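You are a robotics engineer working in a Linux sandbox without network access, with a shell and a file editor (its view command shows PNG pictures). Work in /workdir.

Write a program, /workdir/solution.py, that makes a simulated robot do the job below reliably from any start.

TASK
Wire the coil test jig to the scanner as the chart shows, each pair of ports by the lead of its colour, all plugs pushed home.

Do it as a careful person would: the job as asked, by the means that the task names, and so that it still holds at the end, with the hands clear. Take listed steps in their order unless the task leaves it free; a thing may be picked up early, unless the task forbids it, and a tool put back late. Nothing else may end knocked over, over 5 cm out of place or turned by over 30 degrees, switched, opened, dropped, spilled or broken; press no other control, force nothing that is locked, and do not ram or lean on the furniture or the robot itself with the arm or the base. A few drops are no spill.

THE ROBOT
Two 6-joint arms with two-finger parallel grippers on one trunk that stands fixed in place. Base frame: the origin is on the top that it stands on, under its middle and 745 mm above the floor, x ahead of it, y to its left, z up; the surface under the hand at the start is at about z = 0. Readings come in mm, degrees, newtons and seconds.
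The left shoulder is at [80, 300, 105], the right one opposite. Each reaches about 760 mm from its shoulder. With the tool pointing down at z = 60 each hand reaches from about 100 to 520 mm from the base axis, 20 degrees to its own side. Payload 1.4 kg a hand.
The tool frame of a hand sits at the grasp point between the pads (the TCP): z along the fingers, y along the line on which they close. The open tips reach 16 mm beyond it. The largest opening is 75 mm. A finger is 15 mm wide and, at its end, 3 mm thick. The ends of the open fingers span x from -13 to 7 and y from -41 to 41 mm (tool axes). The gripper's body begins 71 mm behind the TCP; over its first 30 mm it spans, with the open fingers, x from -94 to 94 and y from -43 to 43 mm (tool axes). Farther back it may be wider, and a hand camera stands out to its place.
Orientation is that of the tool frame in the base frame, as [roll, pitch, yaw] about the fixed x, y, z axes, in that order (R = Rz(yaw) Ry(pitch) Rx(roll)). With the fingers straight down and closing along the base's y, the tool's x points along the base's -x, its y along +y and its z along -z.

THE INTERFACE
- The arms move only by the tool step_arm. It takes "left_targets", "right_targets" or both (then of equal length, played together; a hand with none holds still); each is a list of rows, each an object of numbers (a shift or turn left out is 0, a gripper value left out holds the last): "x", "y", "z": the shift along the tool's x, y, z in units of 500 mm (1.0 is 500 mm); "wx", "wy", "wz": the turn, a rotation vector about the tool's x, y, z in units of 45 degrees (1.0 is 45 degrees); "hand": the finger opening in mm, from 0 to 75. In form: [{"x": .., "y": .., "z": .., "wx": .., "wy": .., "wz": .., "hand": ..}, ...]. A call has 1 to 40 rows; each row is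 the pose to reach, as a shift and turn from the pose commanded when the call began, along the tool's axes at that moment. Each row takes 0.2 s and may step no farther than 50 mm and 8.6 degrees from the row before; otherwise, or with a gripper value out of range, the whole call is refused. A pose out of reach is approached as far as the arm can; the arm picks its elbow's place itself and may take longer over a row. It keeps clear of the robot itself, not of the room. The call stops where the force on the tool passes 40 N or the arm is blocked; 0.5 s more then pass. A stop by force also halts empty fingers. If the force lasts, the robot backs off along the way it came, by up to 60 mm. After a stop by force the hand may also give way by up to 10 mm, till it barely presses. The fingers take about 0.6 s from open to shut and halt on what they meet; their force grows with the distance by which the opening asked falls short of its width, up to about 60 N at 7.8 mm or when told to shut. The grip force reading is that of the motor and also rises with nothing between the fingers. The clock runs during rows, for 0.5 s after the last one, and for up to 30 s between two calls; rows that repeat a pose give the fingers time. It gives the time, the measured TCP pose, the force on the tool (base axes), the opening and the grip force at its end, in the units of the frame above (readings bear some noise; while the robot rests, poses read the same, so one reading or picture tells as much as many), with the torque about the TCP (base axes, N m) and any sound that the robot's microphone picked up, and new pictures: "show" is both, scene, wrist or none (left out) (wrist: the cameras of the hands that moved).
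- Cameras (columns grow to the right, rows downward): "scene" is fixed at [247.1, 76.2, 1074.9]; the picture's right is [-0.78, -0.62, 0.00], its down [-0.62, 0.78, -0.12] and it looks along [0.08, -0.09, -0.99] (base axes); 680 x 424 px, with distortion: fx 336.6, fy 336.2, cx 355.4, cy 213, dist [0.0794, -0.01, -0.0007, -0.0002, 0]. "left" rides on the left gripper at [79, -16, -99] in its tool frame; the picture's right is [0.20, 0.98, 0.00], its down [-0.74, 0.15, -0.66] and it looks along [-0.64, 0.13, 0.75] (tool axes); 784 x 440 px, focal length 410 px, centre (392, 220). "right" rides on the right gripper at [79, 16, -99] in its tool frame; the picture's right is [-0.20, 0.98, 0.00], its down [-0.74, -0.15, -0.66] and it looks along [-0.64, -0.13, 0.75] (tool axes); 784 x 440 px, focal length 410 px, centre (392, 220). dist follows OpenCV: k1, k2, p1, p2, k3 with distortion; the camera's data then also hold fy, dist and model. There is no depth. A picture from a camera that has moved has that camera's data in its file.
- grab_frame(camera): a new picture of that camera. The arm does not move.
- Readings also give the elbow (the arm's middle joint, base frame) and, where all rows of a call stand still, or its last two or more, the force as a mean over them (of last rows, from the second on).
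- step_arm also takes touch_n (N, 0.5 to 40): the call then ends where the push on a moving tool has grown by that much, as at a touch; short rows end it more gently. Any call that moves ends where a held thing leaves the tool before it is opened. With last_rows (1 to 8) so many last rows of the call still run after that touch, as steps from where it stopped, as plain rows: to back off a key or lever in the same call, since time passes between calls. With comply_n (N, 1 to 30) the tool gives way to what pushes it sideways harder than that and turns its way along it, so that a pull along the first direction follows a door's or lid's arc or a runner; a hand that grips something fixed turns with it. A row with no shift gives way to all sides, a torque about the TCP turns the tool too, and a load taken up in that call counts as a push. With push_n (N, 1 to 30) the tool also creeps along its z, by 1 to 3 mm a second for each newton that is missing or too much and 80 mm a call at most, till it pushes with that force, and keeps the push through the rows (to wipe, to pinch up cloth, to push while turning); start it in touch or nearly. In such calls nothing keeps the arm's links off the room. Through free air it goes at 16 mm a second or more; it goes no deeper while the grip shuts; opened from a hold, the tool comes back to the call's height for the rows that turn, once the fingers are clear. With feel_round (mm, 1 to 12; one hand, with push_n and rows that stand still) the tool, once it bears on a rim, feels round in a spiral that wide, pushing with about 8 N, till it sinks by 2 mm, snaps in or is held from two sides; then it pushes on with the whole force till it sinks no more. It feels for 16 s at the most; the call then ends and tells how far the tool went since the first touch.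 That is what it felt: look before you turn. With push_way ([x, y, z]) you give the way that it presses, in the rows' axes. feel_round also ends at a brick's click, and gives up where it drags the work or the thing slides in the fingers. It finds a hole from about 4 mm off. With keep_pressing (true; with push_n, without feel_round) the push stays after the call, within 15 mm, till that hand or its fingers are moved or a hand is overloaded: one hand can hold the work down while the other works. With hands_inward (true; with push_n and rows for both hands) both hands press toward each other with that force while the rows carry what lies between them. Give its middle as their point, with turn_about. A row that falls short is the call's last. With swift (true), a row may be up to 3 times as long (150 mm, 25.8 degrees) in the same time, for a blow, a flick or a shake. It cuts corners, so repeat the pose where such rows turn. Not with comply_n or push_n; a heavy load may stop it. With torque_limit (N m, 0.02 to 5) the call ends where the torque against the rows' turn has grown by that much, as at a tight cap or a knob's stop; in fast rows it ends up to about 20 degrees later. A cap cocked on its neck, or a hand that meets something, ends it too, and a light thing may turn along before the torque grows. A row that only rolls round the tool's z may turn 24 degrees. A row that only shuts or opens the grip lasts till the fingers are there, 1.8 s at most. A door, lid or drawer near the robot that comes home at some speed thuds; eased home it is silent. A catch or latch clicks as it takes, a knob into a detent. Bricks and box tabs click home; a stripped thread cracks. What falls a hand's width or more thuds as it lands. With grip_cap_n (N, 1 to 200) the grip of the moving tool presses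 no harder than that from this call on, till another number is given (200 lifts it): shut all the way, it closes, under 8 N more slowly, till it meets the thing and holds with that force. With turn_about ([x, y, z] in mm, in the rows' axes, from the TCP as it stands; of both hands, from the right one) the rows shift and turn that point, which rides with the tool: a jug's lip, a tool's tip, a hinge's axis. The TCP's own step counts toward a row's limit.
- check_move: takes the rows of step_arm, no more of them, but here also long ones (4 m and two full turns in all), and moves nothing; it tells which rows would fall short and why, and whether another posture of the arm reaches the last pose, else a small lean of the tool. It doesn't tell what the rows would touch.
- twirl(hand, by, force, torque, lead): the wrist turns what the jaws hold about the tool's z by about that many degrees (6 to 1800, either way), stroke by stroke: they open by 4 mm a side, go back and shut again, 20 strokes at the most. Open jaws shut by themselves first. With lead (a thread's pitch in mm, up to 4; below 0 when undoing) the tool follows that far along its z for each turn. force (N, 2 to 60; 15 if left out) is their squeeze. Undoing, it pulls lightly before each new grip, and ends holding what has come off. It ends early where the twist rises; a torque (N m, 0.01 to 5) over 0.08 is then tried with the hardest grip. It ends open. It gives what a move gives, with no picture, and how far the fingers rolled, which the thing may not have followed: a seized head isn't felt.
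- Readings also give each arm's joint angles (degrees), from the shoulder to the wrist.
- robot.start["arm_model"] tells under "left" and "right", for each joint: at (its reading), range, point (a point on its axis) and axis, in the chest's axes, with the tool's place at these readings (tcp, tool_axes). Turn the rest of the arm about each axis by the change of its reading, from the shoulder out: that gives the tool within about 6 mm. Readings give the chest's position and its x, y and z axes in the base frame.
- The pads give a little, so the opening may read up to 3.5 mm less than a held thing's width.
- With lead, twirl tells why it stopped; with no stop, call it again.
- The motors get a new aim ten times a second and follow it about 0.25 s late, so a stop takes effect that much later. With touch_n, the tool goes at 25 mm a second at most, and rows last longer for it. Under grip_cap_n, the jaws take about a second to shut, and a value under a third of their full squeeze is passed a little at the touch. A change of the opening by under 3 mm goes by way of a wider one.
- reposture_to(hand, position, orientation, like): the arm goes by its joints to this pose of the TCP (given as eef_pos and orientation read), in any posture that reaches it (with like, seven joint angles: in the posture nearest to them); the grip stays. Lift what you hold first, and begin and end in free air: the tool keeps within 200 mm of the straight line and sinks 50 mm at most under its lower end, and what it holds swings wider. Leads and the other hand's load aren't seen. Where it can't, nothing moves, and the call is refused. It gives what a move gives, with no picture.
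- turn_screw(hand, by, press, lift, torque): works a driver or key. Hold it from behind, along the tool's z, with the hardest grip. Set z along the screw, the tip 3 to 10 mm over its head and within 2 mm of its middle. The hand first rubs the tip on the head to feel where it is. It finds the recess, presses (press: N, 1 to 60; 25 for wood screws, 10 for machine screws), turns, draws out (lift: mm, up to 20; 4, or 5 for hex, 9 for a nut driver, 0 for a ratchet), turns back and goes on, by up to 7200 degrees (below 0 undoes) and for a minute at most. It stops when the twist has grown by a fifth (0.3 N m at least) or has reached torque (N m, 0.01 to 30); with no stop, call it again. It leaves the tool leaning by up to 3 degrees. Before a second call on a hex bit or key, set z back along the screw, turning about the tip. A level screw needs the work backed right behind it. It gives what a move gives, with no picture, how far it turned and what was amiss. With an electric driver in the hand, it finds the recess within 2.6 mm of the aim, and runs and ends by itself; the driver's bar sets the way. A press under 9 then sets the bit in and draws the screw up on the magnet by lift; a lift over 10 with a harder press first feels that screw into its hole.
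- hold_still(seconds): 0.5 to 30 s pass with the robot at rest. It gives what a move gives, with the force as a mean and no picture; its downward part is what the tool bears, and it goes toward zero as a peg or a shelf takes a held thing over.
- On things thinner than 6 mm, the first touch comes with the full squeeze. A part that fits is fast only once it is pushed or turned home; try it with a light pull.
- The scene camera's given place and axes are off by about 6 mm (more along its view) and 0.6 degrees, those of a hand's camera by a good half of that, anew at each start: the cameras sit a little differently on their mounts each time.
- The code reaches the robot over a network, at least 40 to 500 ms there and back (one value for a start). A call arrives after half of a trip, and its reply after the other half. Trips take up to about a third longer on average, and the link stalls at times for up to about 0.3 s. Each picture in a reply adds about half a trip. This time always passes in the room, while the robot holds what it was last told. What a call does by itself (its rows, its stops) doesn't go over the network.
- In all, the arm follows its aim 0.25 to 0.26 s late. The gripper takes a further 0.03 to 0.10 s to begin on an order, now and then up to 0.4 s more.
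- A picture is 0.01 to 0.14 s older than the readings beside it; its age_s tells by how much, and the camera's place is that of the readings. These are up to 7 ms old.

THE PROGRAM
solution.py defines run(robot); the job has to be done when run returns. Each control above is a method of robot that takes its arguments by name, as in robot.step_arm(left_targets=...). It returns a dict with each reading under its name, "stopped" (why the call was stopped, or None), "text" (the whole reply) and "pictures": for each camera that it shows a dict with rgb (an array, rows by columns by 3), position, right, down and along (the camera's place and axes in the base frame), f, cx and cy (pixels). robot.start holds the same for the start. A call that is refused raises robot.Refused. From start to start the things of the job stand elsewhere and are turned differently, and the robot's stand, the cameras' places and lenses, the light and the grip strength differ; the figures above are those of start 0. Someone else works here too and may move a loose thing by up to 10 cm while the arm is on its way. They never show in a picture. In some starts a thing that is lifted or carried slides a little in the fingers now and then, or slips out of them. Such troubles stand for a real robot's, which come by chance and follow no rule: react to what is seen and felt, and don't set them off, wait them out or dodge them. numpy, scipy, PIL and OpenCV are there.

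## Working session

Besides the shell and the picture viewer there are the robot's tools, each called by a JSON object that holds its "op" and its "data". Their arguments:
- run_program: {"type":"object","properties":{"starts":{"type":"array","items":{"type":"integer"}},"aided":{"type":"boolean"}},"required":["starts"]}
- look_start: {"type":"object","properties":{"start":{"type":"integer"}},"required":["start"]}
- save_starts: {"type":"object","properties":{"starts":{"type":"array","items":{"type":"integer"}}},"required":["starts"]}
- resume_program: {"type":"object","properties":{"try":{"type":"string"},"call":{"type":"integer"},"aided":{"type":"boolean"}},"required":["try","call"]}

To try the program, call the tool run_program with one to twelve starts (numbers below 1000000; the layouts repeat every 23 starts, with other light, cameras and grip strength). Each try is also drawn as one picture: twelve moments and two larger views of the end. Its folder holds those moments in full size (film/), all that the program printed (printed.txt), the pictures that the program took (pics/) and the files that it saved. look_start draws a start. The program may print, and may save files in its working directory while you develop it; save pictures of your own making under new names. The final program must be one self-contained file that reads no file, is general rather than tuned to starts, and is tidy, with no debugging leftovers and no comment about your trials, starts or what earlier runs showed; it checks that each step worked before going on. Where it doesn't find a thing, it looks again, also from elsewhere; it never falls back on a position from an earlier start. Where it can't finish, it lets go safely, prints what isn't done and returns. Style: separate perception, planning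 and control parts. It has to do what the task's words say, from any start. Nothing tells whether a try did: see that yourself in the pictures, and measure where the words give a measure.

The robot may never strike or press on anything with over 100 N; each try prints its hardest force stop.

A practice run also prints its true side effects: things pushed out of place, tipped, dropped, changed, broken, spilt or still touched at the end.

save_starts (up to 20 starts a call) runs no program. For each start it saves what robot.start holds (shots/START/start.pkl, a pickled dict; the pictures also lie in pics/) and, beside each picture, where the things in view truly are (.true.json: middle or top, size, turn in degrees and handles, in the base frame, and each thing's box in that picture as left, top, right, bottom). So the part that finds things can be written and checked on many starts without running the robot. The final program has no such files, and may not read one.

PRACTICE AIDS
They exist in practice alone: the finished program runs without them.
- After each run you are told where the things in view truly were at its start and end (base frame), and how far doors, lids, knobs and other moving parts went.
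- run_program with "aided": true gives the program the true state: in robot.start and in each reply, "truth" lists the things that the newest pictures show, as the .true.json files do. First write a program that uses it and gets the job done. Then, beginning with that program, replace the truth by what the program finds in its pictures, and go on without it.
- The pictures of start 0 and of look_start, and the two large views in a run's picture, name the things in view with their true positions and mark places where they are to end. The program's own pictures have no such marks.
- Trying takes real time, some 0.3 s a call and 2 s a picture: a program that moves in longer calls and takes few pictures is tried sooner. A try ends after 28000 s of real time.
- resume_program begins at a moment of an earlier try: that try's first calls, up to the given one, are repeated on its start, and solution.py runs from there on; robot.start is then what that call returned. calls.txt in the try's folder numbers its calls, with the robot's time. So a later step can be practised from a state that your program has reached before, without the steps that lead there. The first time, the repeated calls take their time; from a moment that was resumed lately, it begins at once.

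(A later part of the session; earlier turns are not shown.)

```bash
cd /workdir; cat p/b_panel.py; cat p/c_plugs.py
```

```text
from a_base import *


# ---------------------------------------------------------------------------------------------
# Perception: views
# ---------------------------------------------------------------------------------------------

class View:
    """A hand camera's picture with the state of its arm."""

    def __init__(self, picture, model, q, opening):
        self.rgb, self.model, self.q, self.opening = np.asarray(picture["rgb"]), model, q, opening
        self.K = np.array([[picture["f"], 0, picture["cx"] - 0.5], [0, picture.get("fy", picture["f"]), picture["cy"] - 0.5], [0, 0, 1]])
        if np.any(picture.get("dist", 0)):
            self.rgb = cv2.undistort(self.rgb, self.K, np.array(picture["dist"], float))
        self.grey = cv2.cvtColor(self.rgb, cv2.COLOR_RGB2GRAY)
        self.place()

    def place(self):
        """Takes over the present calibration."""
        self.tool = self.model.tool(self.q)
        self.camera = self.tool @ self.model.mount
        self.to_camera = self.camera.inv()

    def pixels(self, points):
        seen = self.to_camera(points)
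        return seen[..., :2] / np.maximum(seen[..., 2:], 1.0) * self.K[[0, 1], [0, 1]] + self.K[:2, 2]

    def on_level(self, pixels, height):
        """Where the rays through pixels meet a level plane; rays that miss it end far away."""
        rays = np.c_[pixels, np.ones(len(pixels))] @ np.linalg.inv(self.K).T @ self.camera.R.T
        return self.camera.p + rays * ((self.camera.p[2] - height) / np.maximum(-rays[:, 2:], 1e-3))

    def sheet(self, image, corner, across, down, size):
        """The image on a plane whose pixel (u, v) lies at corner + u * across + v * down; 0 where unseen."""
        H = self.K @ np.column_stack([self.to_camera.R @ across, self.to_camera.R @ down, self.to_camera(corner)])
        flat = cv2.warpPerspective(image, H, size, flags=cv2.INTER_LINEAR | cv2.WARP_INVERSE_MAP)
        flat[H[2, 0] * np.arange(size[0]) + H[2, 1] * np.arange(size[1])[:, None] + H[2, 2] < 1] = 0
        return flat

    def outline(self, solids):
        """Mask of convex solids, each given by its corners."""
        mask = np.zeros(self.grey.shape, np.uint8)
        for corners in solids:
            seen = self.to_camera(corners)
            ahead, behind = seen[seen[:, 2] >= 5], seen[seen[:, 2] < 5]
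            if len(ahead):
                cuts = [a + (b - a) * (a[2] - 5) / (a[2] - b[2]) for a in ahead for b in behind]
                hull = cv2.convexHull(self.pixels(self.camera(np.array(list(ahead) + cuts))).astype(np.float32))
                cv2.fillConvexPoly(mask, np.round(hull * 8).astype(np.int32), 1, shift=3)
        return mask

    def unhidden(self, solids=(), margin=3):
        """1 where neither the gripper nor one of some further solids hides the picture, else 0."""
        body = list(itertools.product((-94, 0), (-45, 45), (-70, -90)))
        solids = [*solids, *map(self.tool, [body, *finger_solids(self.opening)])]
        return 1 - cv2.dilate(self.outline(solids), np.ones((2 * margin + 1,) * 2, np.uint8)).astype(np.float32)

    def behind_fingers(self, points):
        """Which of some points close to the fingers are hidden by them."""
        spots = self.tool.inv()(points)
        x, y, z = (spots[:, None] + np.linspace(0.02, 0.5, 30)[:, None] * (self.model.mount.p - spots)[:, None]).T
        depth, front, thickness = np.transpose(FINGER_SECTIONS[::-1])
        outward = np.abs(y) - max(self.opening / 2, BARREL_RADIUS)
        within = (outward > -0.6) & (outward < np.interp(z, depth, thickness) + 1.5) & (x > np.interp(z, depth, front) - 1)
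        return (within & (x < TOE[0] + 1) & (z < TOE[2] + 1)).any(axis=0)


def sample(image, pixels):
    """Interpolated values of an image at an array of pixels; 0 outside."""
    spots = np.asarray(pixels, np.float32).reshape(-1, pixels.shape[-2], 2)
    return cv2.remap(image, spots, None, cv2.INTER_LINEAR).reshape(pixels.shape[:-1] + image.shape[2:])


def summit(scores):
    """Height and place, finer than a pixel, of the top of a score map; no height if it is on the edge."""
    _, height, _, (u, v) = cv2.minMaxLoc(scores)
    if not (0 < u < scores.shape[1] - 1 and 0 < v < scores.shape[0] - 1):
        return 0.0, np.array([u, v], float)
    rows = scores[v, u - 1:u + 2], scores[v - 1:v + 2, u]
    return height, np.array([u, v]) + [0.5 * (a - c) / min(a - 2 * b + c, -1e-9) for a, b, c in rows]


def local_peaks(scores, floor, spacing, most):
    """The highest local maxima of a map over a floor, as rows of (u, v)."""
    v, u = np.nonzero((scores > floor) & (scores >= cv2.dilate(scores, np.ones((spacing, spacing), np.uint8))))
    return np.c_[u, v][np.argsort(-scores[v, u])[:most]]


# ---------------------------------------------------------------------------------------------
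# Perception: the two front panels and the calibration of the arms
# ---------------------------------------------------------------------------------------------

class Face:
    """A view's picture laid flat on the plane of a panel."""

    def __init__(self, view, pose, scale, half_width, half_height):
        self.scale, self.middle = scale, np.array([half_width, half_height]) * scale
        plane = pose([0, half_width, half_height]), -pose.R[:, 1] / scale, -pose.R[:, 2] / scale
        self.lay = lambda image: view.sheet(image, *plane, tuple(int(2 * m + 1) for m in self.middle))
        self.grey, self.seen = self.lay(view.grey.astype(np.float32)), self.lay(view.unhidden())

    def spot(self, points):
        return self.middle - np.asarray(points)[..., 1:] * self.scale

    def point(self, spots):
        return np.insert((self.middle - spots) / self.scale, 0, 0.0, axis=-1)

    def patch(self, point, half, image=None):
        size = 2 * int(half * self.scale) + 1
        return cv2.getRectSubPix(self.grey if image is None else image, (size, size), tuple(self.spot(point)))

    def shows(self, point, half):
        return self.patch(point, half, self.seen).mean() > 0.93

    def match(self, template, near, reach):
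        """How well and where a template fits best within reach of a point."""
        scores = cv2.matchTemplate(self.patch(near, (len(template) // 2) / self.scale + reach), template, cv2.TM_CCOEFF_NORMED)
        height, spot = summit(scores)
        return height, self.point(self.spot(near) + spot - len(scores) // 2)


def ring_template(name, scale):
    """A port as it looks on the light jig or the dark scanner."""
    half = int(10 * scale)
    radius = np.hypot(*np.mgrid[-half:half + 1, -half:half + 1])
    ring, hole = (np.clip(r * scale - radius + 0.5, 0, 1) for r in (7.3, 2.2))
    return cv2.GaussianBlur((-ring - 0.7 * hole if name == "jig" else ring - hole).astype(np.float32), (0, 0), 0.4 * scale)


def find_port_row(view, name):
    """Pixels of a box's ports from left to right, if the view shows all of them."""
    plane = Pose((view.camera.p[0] + 270, view.camera.p[1], PORT_HEIGHT))
    face = Face(view, plane, 2.0, 430, 90)
    scores = np.zeros_like(face.grey)
    for size in (0.68, 0.82, 1.0, 1.2):
        template = ring_template(name, face.scale * size)
        half = len(template) // 2
        scores = np.maximum(scores, np.pad(cv2.matchTemplate(face.grey, template, cv2.TM_CCOEFF_NORMED), half))
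    spots = local_peaks(scores * face.seen, 0.62, 15, 60)
    best, row = 0.0, None
    for first, last in itertools.permutations(spots, 2):
        step = (last - first) / (PORT_COUNT - 1)
        if 0.6 < step[0] / (PORT_PITCH * face.scale) < 1.35 and abs(step[1]) < 0.25 * step[0]:
            misses = np.abs(first + np.outer(range(PORT_COUNT), step) - spots[:, None]) / (step[0] * np.array([0.25, 0.04]))
            misses = misses.max(axis=2)
            found = spots[misses.argmin(axis=0)]
            height = scores[found[:, 1], found[:, 0]].mean()
            if misses.min(axis=0).max() < 1 and height > max(best, 0.75):
                best, row = height, found
    return None if row is None else view.pixels(plane(face.point(row)))


class Panel:
    """The front of a box: where it stands, and marks (ports and lettering) by which it is found again."""

    MARK_HALF, SCALE = 10, 3.0

    def __init__(self, name, view, row):
        self.name = name
        self.pose = Pose.level(view.camera.p[0] + 270, view.camera.p[1], PORT_HEIGHT, 0)
        self.pose = self.fit(view, PORTS, row, freedom=(300, 300, 15, 3, 3, 20))[0]
        self.marks = self.face = self.first_sighting = None

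    def fit(self, view, points, pixels, freedom=(30, 30, 2, 0.5, 0.5, 6), start=None):
        """The pose that brings points of the panel to their pixels, and each point's miss."""
        start = start or self.pose
        level = Pose.level(*start.p[:2], PORT_HEIGHT, start.heading)
        misses = lambda change: view.pixels(level.nudged(change)(points)) - pixels
        change = robust_fit(lambda x: misses(x).ravel() / 0.3, freedom)
        return level.nudged(change), np.linalg.norm(misses(change), axis=1)

    def centre_rings(self, view, pose):
        """The ports that a view shows, and their exact pixels."""
        face = Face(view, pose, self.SCALE, 150, 50)
        template = ring_template(self.name, self.SCALE)
        matches = [face.match(template, port, 4) for port in PORTS]
        good = [height > 0.8 and face.shows(point, 8) for height, point in matches]
        return PORTS[good], view.pixels(pose([point for _, point in matches]))[good]

    def learn(self, view):
        """Takes the look of the marks from a view; tells whether it showed the whole panel well."""
        ports, pixels = self.centre_rings(view, self.pose)
        if len(ports) < PORT_COUNT:
            return False
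        pose = self.fit(view, ports, pixels, freedom=(30, 30, 2, 0.1, 0.1, 6))[0]
        self.first_sighting = view, self, ports, pixels
        self.face = Face(view, pose, self.SCALE, 150, 50)
        title = np.array([[0, y, -27.0] for y in range(110, -30, -17)])
        places = np.vstack([PORTS + [0, 0, LABEL_RISE], PORTS, title])
        patches = [self.face.patch(place, self.MARK_HALF) for place in places]
        lively = 0.3 * np.median([patch.std() for patch in patches[:PORT_COUNT]])
        self.marks = [(place, patch) for place, patch in zip(places, patches)
                      if patch.std() > lively and self.face.shows(place, self.MARK_HALF)]
        return sum(place[2] == LABEL_RISE for place, _ in self.marks) == PORT_COUNT

    def match_marks(self, view, pose, reach):
        """The marks that are seen near where a pose puts them, and their pixels."""
        face = Face(view, pose, self.SCALE, 150, 50)
        points, seen = [], []
        for place, template in self.marks:
            height, point = face.match(template, place, reach)
            if height > 0.78 and face.shows(point, self.MARK_HALF - 2):
                points.append(place)
                seen.append(point)
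        return np.reshape(points, (-1, 3)), view.pixels(pose(np.reshape(seen, (-1, 3))))

    def vote_shift(self, view, pose, reach):
        """The pose, shifted in its plane to where most of the lettering fits."""
        face = Face(view, pose, 1.5, 125 + reach, 65)
        votes = 0
        for place, template in self.marks:
            if place[2] != 0:
                small = cv2.resize(template, (31, 31), interpolation=cv2.INTER_AREA)
                area = cv2.getRectSubPix(face.grey, (31 + 3 * reach, 31 + 60), tuple(face.spot(place)))
                scores = np.clip(cv2.matchTemplate(area, small, cv2.TM_CCOEFF_NORMED) - 0.5, 0, 1) ** 2
                votes = votes + cv2.dilate(scores, np.ones((7, 13), np.uint8))
        spot = summit(cv2.GaussianBlur(votes, (0, 0), 2))[1]
        return pose @ Pose(np.r_[0, (np.array(votes.shape[::-1]) // 2 - spot) / face.scale])

    def follow(self, view, pose):
        """The panel's pose with the marks and pixels that show it, starting from a close guess; or None."""
        for reach in (7, 2):
            points, pixels = self.match_marks(view, pose, reach)
            if len(points) < 4:
                return None
            pose, misses = self.fit(view, points, pixels, start=pose)
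        points, pixels = points[misses < 1.2], pixels[misses < 1.2]
        if len(points) < 5 or np.count_nonzero(points[:, 2]) < 3 or np.ptp(points[:, 1]) < 1.5 * PORT_PITCH:
            return None
        return pose, points, pixels

    def search(self, view, widely):
        """Like follow, from where the panel was; widely, also from other distances and headings."""
        changes = [(0, 0)] + widely * list(itertools.product((0, -25, 25, -50, 50, -75, 75, -100, 100), (0, -15, 15)))[1:]
        best = None
        for depth, heading in changes:
            guess = self.pose.nudged(np.array([depth, 0, 0, 0, 0, heading]))
            found = self.follow(view, self.vote_shift(view, guess, 120 if widely else 16))
            if found and (not best or len(found[1]) > len(best[1])):
                best = found
            if best and len(best[1]) >= 10:
                break
        return best if best and len(best[1]) >= (7 if widely else 5) else None

    def locate(self, view, widely=False):
        """Brings the pose up to date from a view; tells whether the panel was found."""
        found = self.search(view, False) or (widely and self.search(view, True))
        if found:
            self.pose = found[0]
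        return bool(found)

    def corners(self, margin=0.0):
        sizes = (0, BOX_DEPTH), (-BOX_HALF_WIDTH, BOX_HALF_WIDTH), (-PORT_HEIGHT, BOX_HEIGHT[self.name] - PORT_HEIGHT)
        return self.pose(list(itertools.product(*[(low - margin, high + margin) for low, high in sizes])))


def find_toes(views):
    """The fingertips' places in the tool frame and their pixels, from views with the same opening."""
    view = views[0]
    brightest = np.max([each.rgb.max(axis=2) / np.percentile(each.grey, 90) for each in views], axis=0)
    parts = cv2.connectedComponents((brightest < 0.5).astype(np.uint8), connectivity=4)[1]
    toes = []
    for y in (-view.opening / 2 - 1.5, view.opening / 2 + 1.5) if view.opening > 20 else (0.0,):
        toe = TOE + [0, y, 0]
        expected, root = view.pixels(view.tool([toe, toe + [-14, 0.1 * y, -26]]))
        finger = parts[int(root[1]), int(root[0])]
        spots = np.argwhere(parts == finger)[:, ::-1]
        near = spots[np.linalg.norm(spots - expected, axis=1) < 32]
        if finger and len(near) > 30:
            reach = near @ unit(expected - root)
            toes.append((view, toe, near[reach > reach.max() - 2].mean(axis=0)))
    return toes


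def adjust(models, panels, sightings, toes):
    """Fits the arm models and the panels' poses to all sightings; gives each one's miss in pixels."""
    views = list({id(item[0]): item[0] for item in sightings + toes}.values())
    split = len(models) * len(ArmModel.SPREAD)
    before = [Pose.level(*panel.pose.p[:2], PORT_HEIGHT, panel.pose.heading) for panel in panels]

    def misses(x):
        for model, errors in zip(models, np.split(x[:split], len(models))):
            model.set_errors(errors)
        for panel, pose, (dx, dy, heading) in zip(panels, before, x[split:].reshape(-1, 3)):
            panel.pose = pose @ Pose.level(dx, dy, 0, heading)
        for view in views:
            view.place()
        return [view.pixels(panel.pose(points)) - pixels for view, panel, points, pixels in sightings]

    def costs(x):
        marks = [np.r_[miss.mean(axis=0), (miss - miss.mean(axis=0)).ravel() / 0.6] for miss in misses(x)]
        return np.concatenate(marks + [(view.pixels(view.tool(toe)) - pixel) / 0.6 for view, toe, pixel in toes])

    spread = np.r_[np.tile(ArmModel.SPREAD, len(models)), np.tile([100, 100, 20], len(panels))]
    start = np.concatenate([model.errors for model in models] + [np.zeros(3 * len(panels))])
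    return np.array([np.linalg.norm(miss, axis=1).mean() for miss in misses(robust_fit(costs, spread, start, 3, 4.0))])


def discover_panels(panels, views):
    """Adds the panels that are not known yet and whose whole row of ports shows in one of the views."""
    for name, view in itertools.product(BOX_HEIGHT, views):
        row = None if name in panels else find_port_row(view, name)
        if row is not None:
            panel = Panel(name, view, row)
            if panel.learn(view):
                panels[name] = panel


def calibrate(panels, views):
    """Calibrates the arms from views of the panels and the fingertips; tells whether all fits together."""
    models = list({id(view.model): view.model for view in views}.values())
    toes = []
    for model, is_open in itertools.product(models, (True, False)):
        alike = [view for view in views if view.model is model and (view.opening > 20) == is_open]
        toes += find_toes(alike) if len(alike) > 1 else []
    sightings = [panel.first_sighting for panel in panels.values()]
    adjust(models, list(panels.values()), sightings, toes)
    for reach in (50, 16, 16):
        for panel in panels.values():
            panel.learn(panel.first_sighting[0])
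        found = [(view, panel, panel.follow(view, panel.vote_shift(view, panel.pose, reach))) for view in views for panel in panels.values()]
        sightings = [(view, panel, *seen[1:]) for view, panel, seen in found if seen and len(seen[1]) >= 7]
        misses = adjust(models, list(panels.values()), sightings, toes)
    counts = [sum(view.model is model for view, *_ in sightings) for model in models]
    return min(counts) >= 4 and np.percentile(misses, 80) < 5
from b_panel import *


# ---------------------------------------------------------------------------------------------
# Perception: plugs and cables
# ---------------------------------------------------------------------------------------------

HUES = {"red": (-25, 11), "orange": (11, 34), "yellow": (34, 70), "green": (90, 175), "blue": (195, 248), "purple": (248, 310)}
COLOURS = (*HUES, "black")


def colour_masks(view):
    """For each lead's colour, how surely each pixel has it, from 0 to 1."""
    white = np.float32(np.percentile(view.grey, 85))
    hue, saturation, value = cv2.split(cv2.cvtColor(cv2.GaussianBlur(view.rgb, (0, 0), 0.5) / white, cv2.COLOR_RGB2HSV))
    vivid = np.clip((saturation - 0.25) / 0.2, 0, 1) * np.clip((saturation * value - 0.06) / 0.06, 0, 1)
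    masks = {name: vivid * ((hue - low) % 360 < high - low) for name, (low, high) in HUES.items()}
    around = cv2.blur(cv2.dilate(cv2.medianBlur(view.grey, 9), np.ones((45, 45), np.uint8)), (25, 25)) / white
    masks["black"] = (1 - vivid) * np.clip((0.6 - value / np.maximum(around, 0.6)) / 0.22, 0, 1)
    return masks


def covered_by_others(masks, colour):
    """How surely each pixel shows a lead of another colour."""
    return np.max([mask ** 3 for other, mask in masks.items() if other != colour], axis=0)


def plug_points(centres, axes, eye, layout):
    """Points of plugs as seen from an eye. Rows of the layout: along the axis, across it, and to where the front end bulges."""
    centres, axes = np.atleast_2d(centres, axes)
    across = np.cross(axes, centres - eye)
    across /= np.linalg.norm(across, axis=1, keepdims=True)
    bulge = np.cross(axes, across) * np.sign(np.sum(axes * (centres - eye), axis=1, keepdims=True))
    return centres[:, None] + layout @ np.stack([axes, across, bulge], axis=1)


def plug_rim(grow=0.0):
    """Layout of the sides and the front of a barrel's outline, grown by a margin."""
    radius, half = BARREL_RADIUS + grow, BARREL_HALF + grow
    sides = [[s, t, 0] for t in (radius, -radius) for s in np.linspace(-12, 12, 7)]
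    return np.array(sides + [[half, radius * np.cos(a), radius * np.sin(a)] for a in np.radians(range(18, 180, 18))])


def plug_outline(grow=0.0):
    """Layout of the whole outline of a barrel."""
    rim = plug_rim(grow)
    return np.vstack([rim, -rim[rim[:, 2] > 0]])


PLUG_BODY = np.array([[s, t, 0] for s in np.linspace(-13, 13, 8) for t in (-4.8, -2, 2, 4.8)])
PLUG_TAIL = np.array([[s, t, 0] for s in (-17, -19.5) for t in (-2.6, 0, 2.6)] + [[s, 0, 0] for s in range(-22, -42, -3)])
PLUG_NECK = np.array([[s, t, 0] for s in (-22, -26, -30) for t in (-7, 7)])


def plug_scores(view, mask, seen, centres, axes):
    """How well plugs fill a colour's mask, stand free in it and have their cable behind them, from 0 to 1."""
    def values(layout):
        pixels = view.pixels(plug_points(centres, axes, view.camera.p, layout))
        weights = sample(seen, pixels)
        return sample(mask, pixels) * weights + 0.4 * (1 - weights)

    near, far = values(np.vstack([plug_rim(1.8), PLUG_NECK])), values(np.vstack([plug_rim(4.5), PLUG_NECK]))
    around = np.mean(0.25 * near + 0.75 * np.minimum(near, far), axis=1)
    direction = values(PLUG_TAIL).mean(axis=1) - values(PLUG_TAIL * [-1, 1, 1]).mean(axis=1)
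    return 0.8 * (values(PLUG_BODY).mean(axis=1) - around) + 0.25 * direction


def find_edges(view, mask, pixels, normals, reach):
    """Where a mask ends along outward lines through pixels: which edges were found, and their pixels."""
    steps = np.arange(-reach - 3, reach + 3.1, 0.5)
    lines = pixels[:, None] + steps[:, None] * normals[:, None]
    drop = cv2.filter2D(sample(mask, lines), -1, np.float32([[1] * 5 + [0] + [-1] * 5]) / 5)
    drop *= (np.abs(steps) <= reach) * (1 - 0.15 * np.abs(steps) / reach)
    slope = np.sum(np.gradient(sample(view.rgb.astype(np.float32), lines), axis=1) ** 2, axis=2)
    weights = slope ** 1.5 * (np.abs(steps - steps[drop.argmax(axis=1), None]) <= 1.5) + 1e-9
    in_picture = np.all((pixels > reach + 3) & (pixels < np.array(mask.shape[::-1]) - reach - 4), axis=1)
    return (drop.max(axis=1) > 0.4) & in_picture, pixels + (weights @ steps / weights.sum(axis=1))[:, None] * normals


def fit_plug(view, mask, guess, spread, reaches=(3.0, 1.5, 1.0)):
    """A plug's pose that fits its outline, within a spread (along its axes, and about them) of a guess,
    and for each point of the outline whether it fits."""
    layout = plug_outline()
    outline = lambda plug, grow=0.0: plug_points(plug.p, plug.R[:, 0], view.camera.p, plug_outline(grow) if grow else layout)[0]
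    scale = view.K[0, 0] / view.to_camera(guess.p)[2]
    change = np.zeros(6)
    for reach in reaches:
        plug = guess.nudged(change)
        points = outline(plug)
        tangents = np.where(layout[:, 2:] == 0, plug.R[:, 0], np.cross(plug.R[:, 0], points - plug.p) / BARREL_RADIUS)
        normals = (view.pixels(points + 0.1 * tangents) - view.pixels(points))[:, ::-1] * [1, -1]
        normals *= np.sign(np.sum(normals * (view.pixels(points) - view.pixels(plug.p)), axis=1, keepdims=True))
        normals /= np.linalg.norm(normals, axis=1, keepdims=True) + 1e-9
        found, edges = find_edges(view, mask, view.pixels(points), normals, max(reach * scale, 1.5))
        found &= ~view.behind_fingers(outline(plug, 0.5))
        misses = lambda x: np.sum((view.pixels(outline(guess.nudged(x))) - edges) * normals, axis=1) * found / 0.5
        change = robust_fit(misses, spread, change, rounds=1)
    return guess.nudged(change), found & (np.abs(misses(change)) < max(2.0, 0.9 * scale))


def find_plugs(view, mask, seen, allowed, floor):
    """Plugs of one colour that lie on the table, best first, each with a score between a floor and 1."""
    rows, columns = np.mgrid[:mask.shape[0]:8, :mask.shape[1]:8]
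    depths = view.to_camera(view.on_level(np.c_[columns.ravel(), rows.ravel()], BARREL_RADIUS))[:, 2].reshape(rows.shape)
    solid = cv2.morphologyEx((mask * seen > 0.5).astype(np.uint8), cv2.MORPH_CLOSE, np.ones((3, 3), np.uint8))
    thickness = cv2.distanceTransform(solid, cv2.DIST_L2, 5) * cv2.resize(depths, mask.shape[::-1]) / view.K[0, 0]
    spots = view.on_level(local_peaks(thickness.astype(np.float32), 6 * floor, 5, 3000), BARREL_RADIUS)
    headings, slides = (grid.ravel() for grid in np.meshgrid(np.arange(0, 360, 12), np.arange(-12, 13, 3)))
    axes = turn(np.outer(headings, UP))[:, :, 0]
    tried, plugs = [], []
    for spot in spots[allowed(spots)]:
        if len(tried) < 60 and all(np.linalg.norm(spot - other) > 6 for other in tried):
            tried.append(spot)
            centres = spot + slides[:, None] * axes
            scores = plug_scores(view, mask, seen, centres, axes)
            best = scores.argmax()
            if scores[best] > floor - 0.1:
                plugs.append((Pose.level(*centres[best], headings[best]), scores[best]))
    fitted = []
    for plug, _ in distinct(plugs)[:5]:
        plug, fits = fit_plug(view, mask * seen, plug, [4, 3, 0.5, 0.1, 2, 10])
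        fitted.append((plug, 0.8 * plug_scores(view, mask, seen, plug.p, plug.R[:, 0])[0] + 0.2 * min(1, fits.mean() / 0.8)))
    return [(plug, score) for plug, score in distinct(fitted) if score > floor and allowed(plug.p[None])[0]]


def distinct(plugs, apart=11.0):
    """The best of those scored plugs that would overlap, best first."""
    kept = []
    for plug, score in sorted(plugs, key=lambda item: -item[1]):
        if all(np.linalg.norm(other.inv()(plug.p) / [2.3, 1, 3]) > apart for other, _ in kept):
            kept.append((plug, score))
    return kept


def glossy_mask(view, mask, plug):
    """A colour's mask with the highlights of a plug seen from close by, which are pale but keep most of its tint."""
    rgb = cv2.GaussianBlur(view.rgb, (0, 0), 0.6).astype(np.float32)
    tints = rgb - rgb.mean(axis=2, keepdims=True)
    sure = (view.outline([plug_points(plug.p, plug.R[:, 0], view.camera.p, plug_outline(3))[0]]) > 0) & (mask > 0.9)
    own = np.median(tints[sure], axis=0) if sure.sum() > 50 else np.zeros(3)
    if np.linalg.norm(own) < 10:
        return mask
    along = tints @ own / (own @ own)
    across = np.linalg.norm(tints - along[..., None] * own, axis=2) / np.linalg.norm(own)
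    return np.clip((along - across - 0.3) / 0.2, 0, 1)


def track_plug(view, mask, guess, reach):
    """A plug's pose, within reach of a guess across the line of sight, and the share of its outline that fits."""
    steps = np.linspace(-reach, reach, int(2 * reach) + 1)
    shifts = np.array([[0, across, up] for across in steps for up in steps])
    scores = plug_scores(view, mask, view.unhidden(), guess(shifts), np.tile(guess.R[:, 0], (len(shifts), 1)))
    best = shifts[np.argmax(scores - 0.1 * np.sum(shifts ** 2, axis=1) / reach ** 2)]
    plug, fits = fit_plug(view, glossy_mask(view, mask, guess @ Pose(best)), guess @ Pose(best), [2.5, 3, 3, 0.01, 2, 3])
    return plug, fits.mean()


def search_plug(view, mask, guess, shifts, spread):
    """A plug's pose, at the best of some shifts from a guess, and its score."""
    seen = view.unhidden()
    scores = plug_scores(view, mask, seen, guess.p + shifts, np.tile(guess.R[:, 0], (len(shifts), 1)))
    plug = fit_plug(view, mask, guess.shifted(shifts[scores.argmax()]), spread)[0]
    return plug, plug_scores(view, mask, seen, plug.p, plug.R[:, 0])[0]


def track_cable(view, mask, piece):
    """A piece of cable's pose, moved across to where a view shows the cable, or None."""
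    offsets = np.arange(-12.0, 12.1)
    pixels = view.pixels(piece([[[along, across, 0] for along in range(-8, 9, 2)] for across in offsets]))
    fills = np.convolve(sample(mask * view.unhidden(), pixels).mean(axis=1), np.ones(3) / 3, "same")
    best = np.argmax(fills - np.abs(offsets) / 40)
    return piece @ Pose((0, offsets[best], 0)) if fills[best] > 0.3 else None


def fingers_fouled(view, masks, colour):
    """Whether the cable of another lead runs across the fingers, so that it may be caught between them."""
    fingers = cv2.erode(view.outline(map(view.tool, finger_solids(view.opening + 1.5)[:4])), np.ones((11, 11), np.uint8))
    strays = [cv2.erode(masks[other], np.ones((4, 4), np.uint8)) * fingers for other in HUES if other != colour]
    view.foul = max(np.sum(stray) for stray in strays) #dev
    return max(np.sum(stray) for stray in strays) > 35


def held_plug(view, mask, guess):
    """The pose in the tool frame of the plug between the fingers, and the share of its outline that fits."""
    plug, fits = fit_plug(view, glossy_mask(view, mask, view.tool @ guess), view.tool @ guess, [3, 3, 3, 0.01, 6, 1], (4, 2.5, 1.5, 1, 1))
    return view.tool.inv() @ plug, fits.mean()
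```

```bash
cd /workdir; cat p/d_chart.py | head -80; cat p/e_scene.py
```

```text
from c_plugs import *
FIXED={"red":(0,1),"yellow":(1,3),"blue":(2,0),"green":(3,5),"orange":(4,2),"purple":(5,4),"black":(6,6)} #dev


# ---------------------------------------------------------------------------------------------
# Perception: the chart
# ---------------------------------------------------------------------------------------------

def label_ink(panel, port):
    """The lettering over a port, cut to its outline: 1 for ink and 0 for ground."""
    size = int(33 * panel.SCALE), int(17 * panel.SCALE)
    patch = cv2.getRectSubPix(panel.face.grey, size, tuple(panel.face.spot(port + [0, 0, LABEL_RISE])))
    ink = (np.median(patch) - patch) * (1 if panel.name == "jig" else -1)
    ink = np.clip(ink / np.percentile(ink, 98), 0, 1).astype(np.float32)
    parts = cv2.connectedComponents((ink > 0.5).astype(np.uint8))[1]
    rows, columns = np.nonzero(np.isin(parts, np.setdiff1d(parts[len(parts) // 2 - 4:len(parts) // 2 + 5, 6:-6], 0)))
    return ink[rows.min():rows.max() + 1, columns.min():columns.max() + 1]


def label_template(ink, height):
    """A label as the chart prints it at some height, with blank paper round it."""
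    width = round(ink.shape[1] * height / ink.shape[0])
    blank = max(2, (round(1.9 * height) - width) // 2)
    return np.pad(-cv2.resize(ink, (width, height), interpolation=cv2.INTER_AREA), ((2, 2), (blank, blank)))


class Chart:
    """Reads the chart: for each colour of line, the label at its left end (jig) and at its right end (scanner).
    The labels are recognised by their likeness to those on the two panels."""

    SCALE, LABEL_HEIGHTS = 0.9, range(13, 22)
    LEAN, BEHIND, HEIGHT = 25.0, 250.0, 200.0
    """Roughly how it stands behind the panels; that serves only to straighten the pictures."""

    def __init__(self, panels):
        self.panels = panels
        self.inks = {name: [label_ink(panel, port) for port in PORTS] for name, panel in panels.items()}
        self.likeness = {name: [] for name in panels}

    def read(self, view):
        """Notes how well each label fits at the ends of each colour's line in a view."""
        x, y, _ = np.mean([panel.pose.p for panel in self.panels.values()], axis=0)
        face = Face(view, Pose((x + self.BEHIND, y, self.HEIGHT), turn([0, self.LEAN, 0])), self.SCALE, 400, 190)
        seen = face.lay(view.unhidden([panel.corners(-8) for panel in self.panels.values()]))
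        masks = colour_masks(view)
        strips = np.array([cv2.blur(face.lay(masks[colour]) * seen, (13, 1)) for colour in COLOURS])
        lines = strips - np.maximum(np.roll(strips, 7, axis=1), np.roll(strips, -7, axis=1)) > 0.55
        for name, side in (("jig", 1), ("scanner", -1)):
            likeness = np.zeros((len(COLOURS), PORT_COUNT))
            for height in self.LABEL_HEIGHTS:
                beside = np.roll(lines, -side * round(2.5 * height), axis=2) & ~np.roll(lines, -side * round(0.9 * height), axis=2) & (seen > 0.5)
                for port, ink in enumerate(self.inks[name] if beside.any() else ()):
                    template = label_template(ink, height)
                    scores = cv2.matchTemplate(face.grey, template, cv2.TM_CCOEFF_NORMED)
                    scores = np.pad(scores, [(size // 2, (size - 1) // 2) for size in template.shape])
                    likeness[:, port] = np.maximum(likeness[:, port], [scores[where].max(initial=0) for where in beside])
            self.likeness[name].append(likeness)

    def ports(self, name):
        """Each colour's port of a box, or None while that is not certain. One of them may follow from the others."""
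        likeness = np.max(self.likeness[name], axis=0)
        ports = linear_sum_assignment(likeness, maximize=True)[1]
        chosen = np.eye(PORT_COUNT, dtype=bool)[ports]
        sure = (likeness[chosen] > 0.75) & (likeness[chosen] > np.max(likeness * ~chosen, axis=1) + 0.02)
        return ports if sure.sum() >= PORT_COUNT - 1 else None

    def wiring(self):
        """For each colour, its port of each box, counted from the left; None while that is not certain."""
        ports = {name: self.ports(name) for name in self.panels}
        if any(row is None for row in ports.values()):
            return None
        return {colour: {name: row[k] for name, row in ports.items()} for k, colour in enumerate(COLOURS)}
from d_chart import *


# ---------------------------------------------------------------------------------------------
# Perception: what is known of the table
# ---------------------------------------------------------------------------------------------

CLEAR_SIGHT, GLIMPSE = 0.55, 0.25
"""The least scores of a plug that is plainly seen, and of one that may lie under cables."""


def patch_of(along, across):
    return np.array([[x, y, 0.0] for x in along for y in across])


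class CableMap:
    """For each lead's colour, how surely it covers each place on the table."""

    CORNER, CELL, SIZE = np.array([0.0, -520.0, CABLE_RADIUS]), 1.5, (380, 694)
    STEP, BENDS = 5.0, np.array([0, -7, 7, -16, 16, -28, 28])

    def __init__(self):
        self.layers = {colour: np.full(self.SIZE[::-1], 0.1, np.float32) for colour in COLOURS}
        self.age()

    def age(self):
        """Lets any new view take the place of what is known."""
        self.grain = np.full(self.SIZE[::-1], 1300.0)

    def enter(self, view, masks):
        """Takes from a view those places that it shows finer than they are known."""
        flat = lambda image: view.sheet(image, self.CORNER, [self.CELL, 0, 0], [0, self.CELL, 0], self.SIZE)
        rows, columns = np.mgrid[:self.SIZE[1], :self.SIZE[0]] * self.CELL
        x, y, height = view.camera.p - self.CORNER
        grain = ((columns - x) ** 2 + (rows - y) ** 2) / height + height
        finer = (flat(view.unhidden()) > 0.99) & (grain < self.grain)
        self.grain[finer] = grain[finer]
        for colour, mask in masks.items():
            self.layers[colour][finer] = flat(mask if colour != "black" else mask ** 3)[finer]

    def values(self, layer, points):
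        return sample(layer, (points[..., :2] - self.CORNER[:2]) / self.CELL)

    def others(self, but=None):
        return np.max([layer for colour, layer in self.layers.items() if colour != but], axis=0)

    def cover(self, points, but=None):
        """How much of some places on the table is covered by leads, from 0 to 1."""
        return self.values(self.others(but), points).mean(axis=-1)

    def trace(self, colour, plug, length=300):
        """The course of a cable from its plug on, as far as it can be followed: a pose at every step."""
        barrels = cv2.morphologyEx(self.layers[colour], cv2.MORPH_OPEN, np.ones((5, 5), np.uint8))
        own = cv2.GaussianBlur(self.layers[colour] - 0.55 * barrels, (0, 0), 0.7)
        gain = np.maximum(own, 0.5 * cv2.dilate(self.others(colour), np.ones((2, 2), np.uint8))) - 0.55
        paths = np.array([[[*plug([CONE_END, across, 0])[:2], plug.heading + 180, 0]] for across in (-2, 0, 2)])
        for _ in range(int(length / self.STEP)):
            paths = np.repeat(paths, len(self.BENDS), axis=0)
            bends, last = np.resize(self.BENDS, len(paths)), paths[:, -1]
            headings = last[:, 2] + bends
            strides = self.STEP * np.c_[np.cos(np.radians(headings)), np.sin(np.radians(headings))]
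            gains = self.values(gain, last[:, None, :2] + strides[:, None] * [[0.5], [1]]).mean(axis=1)
            ends = np.c_[last[:, :2] + strides, headings, last[:, 3] + gains - (bends / 70) ** 2]
            order = np.argsort(-ends[:, 3])
            unlike = np.unique(np.round(ends[order, :3] / [2.5, 2.5, 15]), axis=0, return_index=True)[1]
            kept = order[np.sort(unlike)[:250]]
            paths = np.concatenate([paths[kept], ends[kept, None]], axis=1)
        path = paths[paths[:, :, 3].max(axis=1).argmax()]
        return [Pose.level(x, y, self.CORNER[2], heading) for x, y, heading, _ in path[:path[:, 3].argmax() + 1]]

    def leads_over(self, colour, plug):
        """The other leads that lie across a plug's half of its cable."""
        points = np.vstack([pose(patch_of(np.arange(-self.STEP, 0), [0])) for pose in self.trace(colour, plug, CABLE_LENGTH / 2 + 20)])
        bare = 1 - self.values(self.layers[colour], points)
        depths = {other: np.convolve(bare * self.values(layer, points), np.ones(3) / 3).max() for other, layer in self.layers.items()}
        self.depths = depths #dev
        return {other for other, depth in depths.items() if depth > 0.67 and other != colour}


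def winding(course):
    """By how much a cable turns to the left along its course."""
    return sum(wrap(b.heading - a.heading) for a, b in zip(course, course[1:]))


class Scene:
    """The boxes, the plugs that are seated, the plugs that lie loose and the cables on the table."""

    def __init__(self):
        self.panels, self.wiring, self.cables = {}, {}, CableMap()
        self.seated, self.phantoms = set(), []
        self.loose = {colour: [] for colour in COLOURS}

    def open_ends(self, colour):
        return [box for box in BOX_HEIGHT if (colour, box) not in self.seated]

    def home(self, colour, box):
        """The pose of a plug that is pushed home in the port that the chart gives it."""
        return self.panels[box].pose @ Pose(PORTS[self.wiring[colour][box]] - [BARREL_HALF, 0, 0])

    def tether(self, colour, point):
        """How far a point is from the seated plug of a lead, if it has one."""
        tails = [self.home(colour, box)([CONE_END, 0, 0]) for box in BOX_HEIGHT if (colour, box) in self.seated]
        return np.linalg.norm(point - tails[0]) if tails else 0.0

    def free_table(self, points):
        """Which points lie within the work area and clear of the boxes and the robot's feet."""
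        x, y, _ = points.T
        free = (x > 20) & (x < 500) & (np.abs(y) < 480) & (np.hypot(x, y) > 52) & ((x > 102) | (np.abs(y) < 190))
        for panel in self.panels.values():
            depth, across, _ = panel.pose.inv()(points).T
            free &= (depth < -2) | (np.abs(across) > BOX_HALF_WIDTH + 2)
        return free

    def plugs_in(self, view, colour, masks, floor=CLEAR_SIGHT):
        """The loose plugs of a colour that a view shows."""
        seated = [self.home(colour, box) for box in BOX_HEIGHT if (colour, box) in self.seated]
        boxes = [panel.corners() for panel in self.panels.values()] if colour == "black" else []

        def allowed(points):
            rays = points - view.camera.p
            rays /= np.linalg.norm(rays, axis=1, keepdims=True)
            off_seated = [np.linalg.norm(np.cross(rays, plug.p - view.camera.p), axis=1) > 24 for plug in seated]
            return np.all([self.free_table(points), *off_seated], axis=0)

        return find_plugs(view, masks[colour], view.unhidden(boxes) * (1 - covered_by_others(masks, colour)), allowed, floor)

    def survey(self, views, afresh=True):
        """Brings the loose plugs and the cables up to date; afresh, all that was known before may have changed."""
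        found = {colour: [] if afresh else self.loose[colour] for colour in COLOURS}
        if afresh:
            self.cables.age()
        for view in views:
            masks = colour_masks(view)
            self.cables.enter(view, masks)
            for colour in filter(self.open_ends, self.wiring):
                plugs = self.plugs_in(view, colour, masks)
                found[colour] += [(plug, score - np.linalg.norm(plug.p - view.camera.p) / 5000) for plug, score in plugs]
        for colour, plugs in found.items():
            phantoms = [place for other, place in self.phantoms if other == colour]
            real = [item for item in plugs if all(np.linalg.norm(item[0].p - place) > 15 for place in phantoms)]
            self.loose[colour] = distinct(real)[:len(self.open_ends(colour))]

    def missing(self):
        """The leads that have a loose plug which is not found."""
        return [colour for colour in self.wiring if len(self.loose[colour]) < len(self.open_ends(colour))]

    def seen_home(self, view, box):
        """The leads whose plugs a view shows pushed home in a box."""
        masks, seen, found = colour_masks(view), view.unhidden(), set()
        for colour in self.wiring:
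            home = self.home(colour, box)
            plug, fits = fit_plug(view, masks[colour], home, [4, 1, 1, 0.01, 1, 1])
            pixels = view.pixels(plug_points(home.p, home.R[:, 0], view.camera.p, PLUG_BODY))
            if sample(seen, pixels).min() > 0.9: print("     home", box, colour, "fill %.2f fits %.2f" % (sample(masks[colour], pixels).mean(), fits.mean()), home.inv()(plug.p).round(1)) #dev
            if sample(masks[colour] * seen, pixels).mean() > 0.6 and home.inv()(plug.p)[0] > -4:
                found.add(colour)
        return found
```

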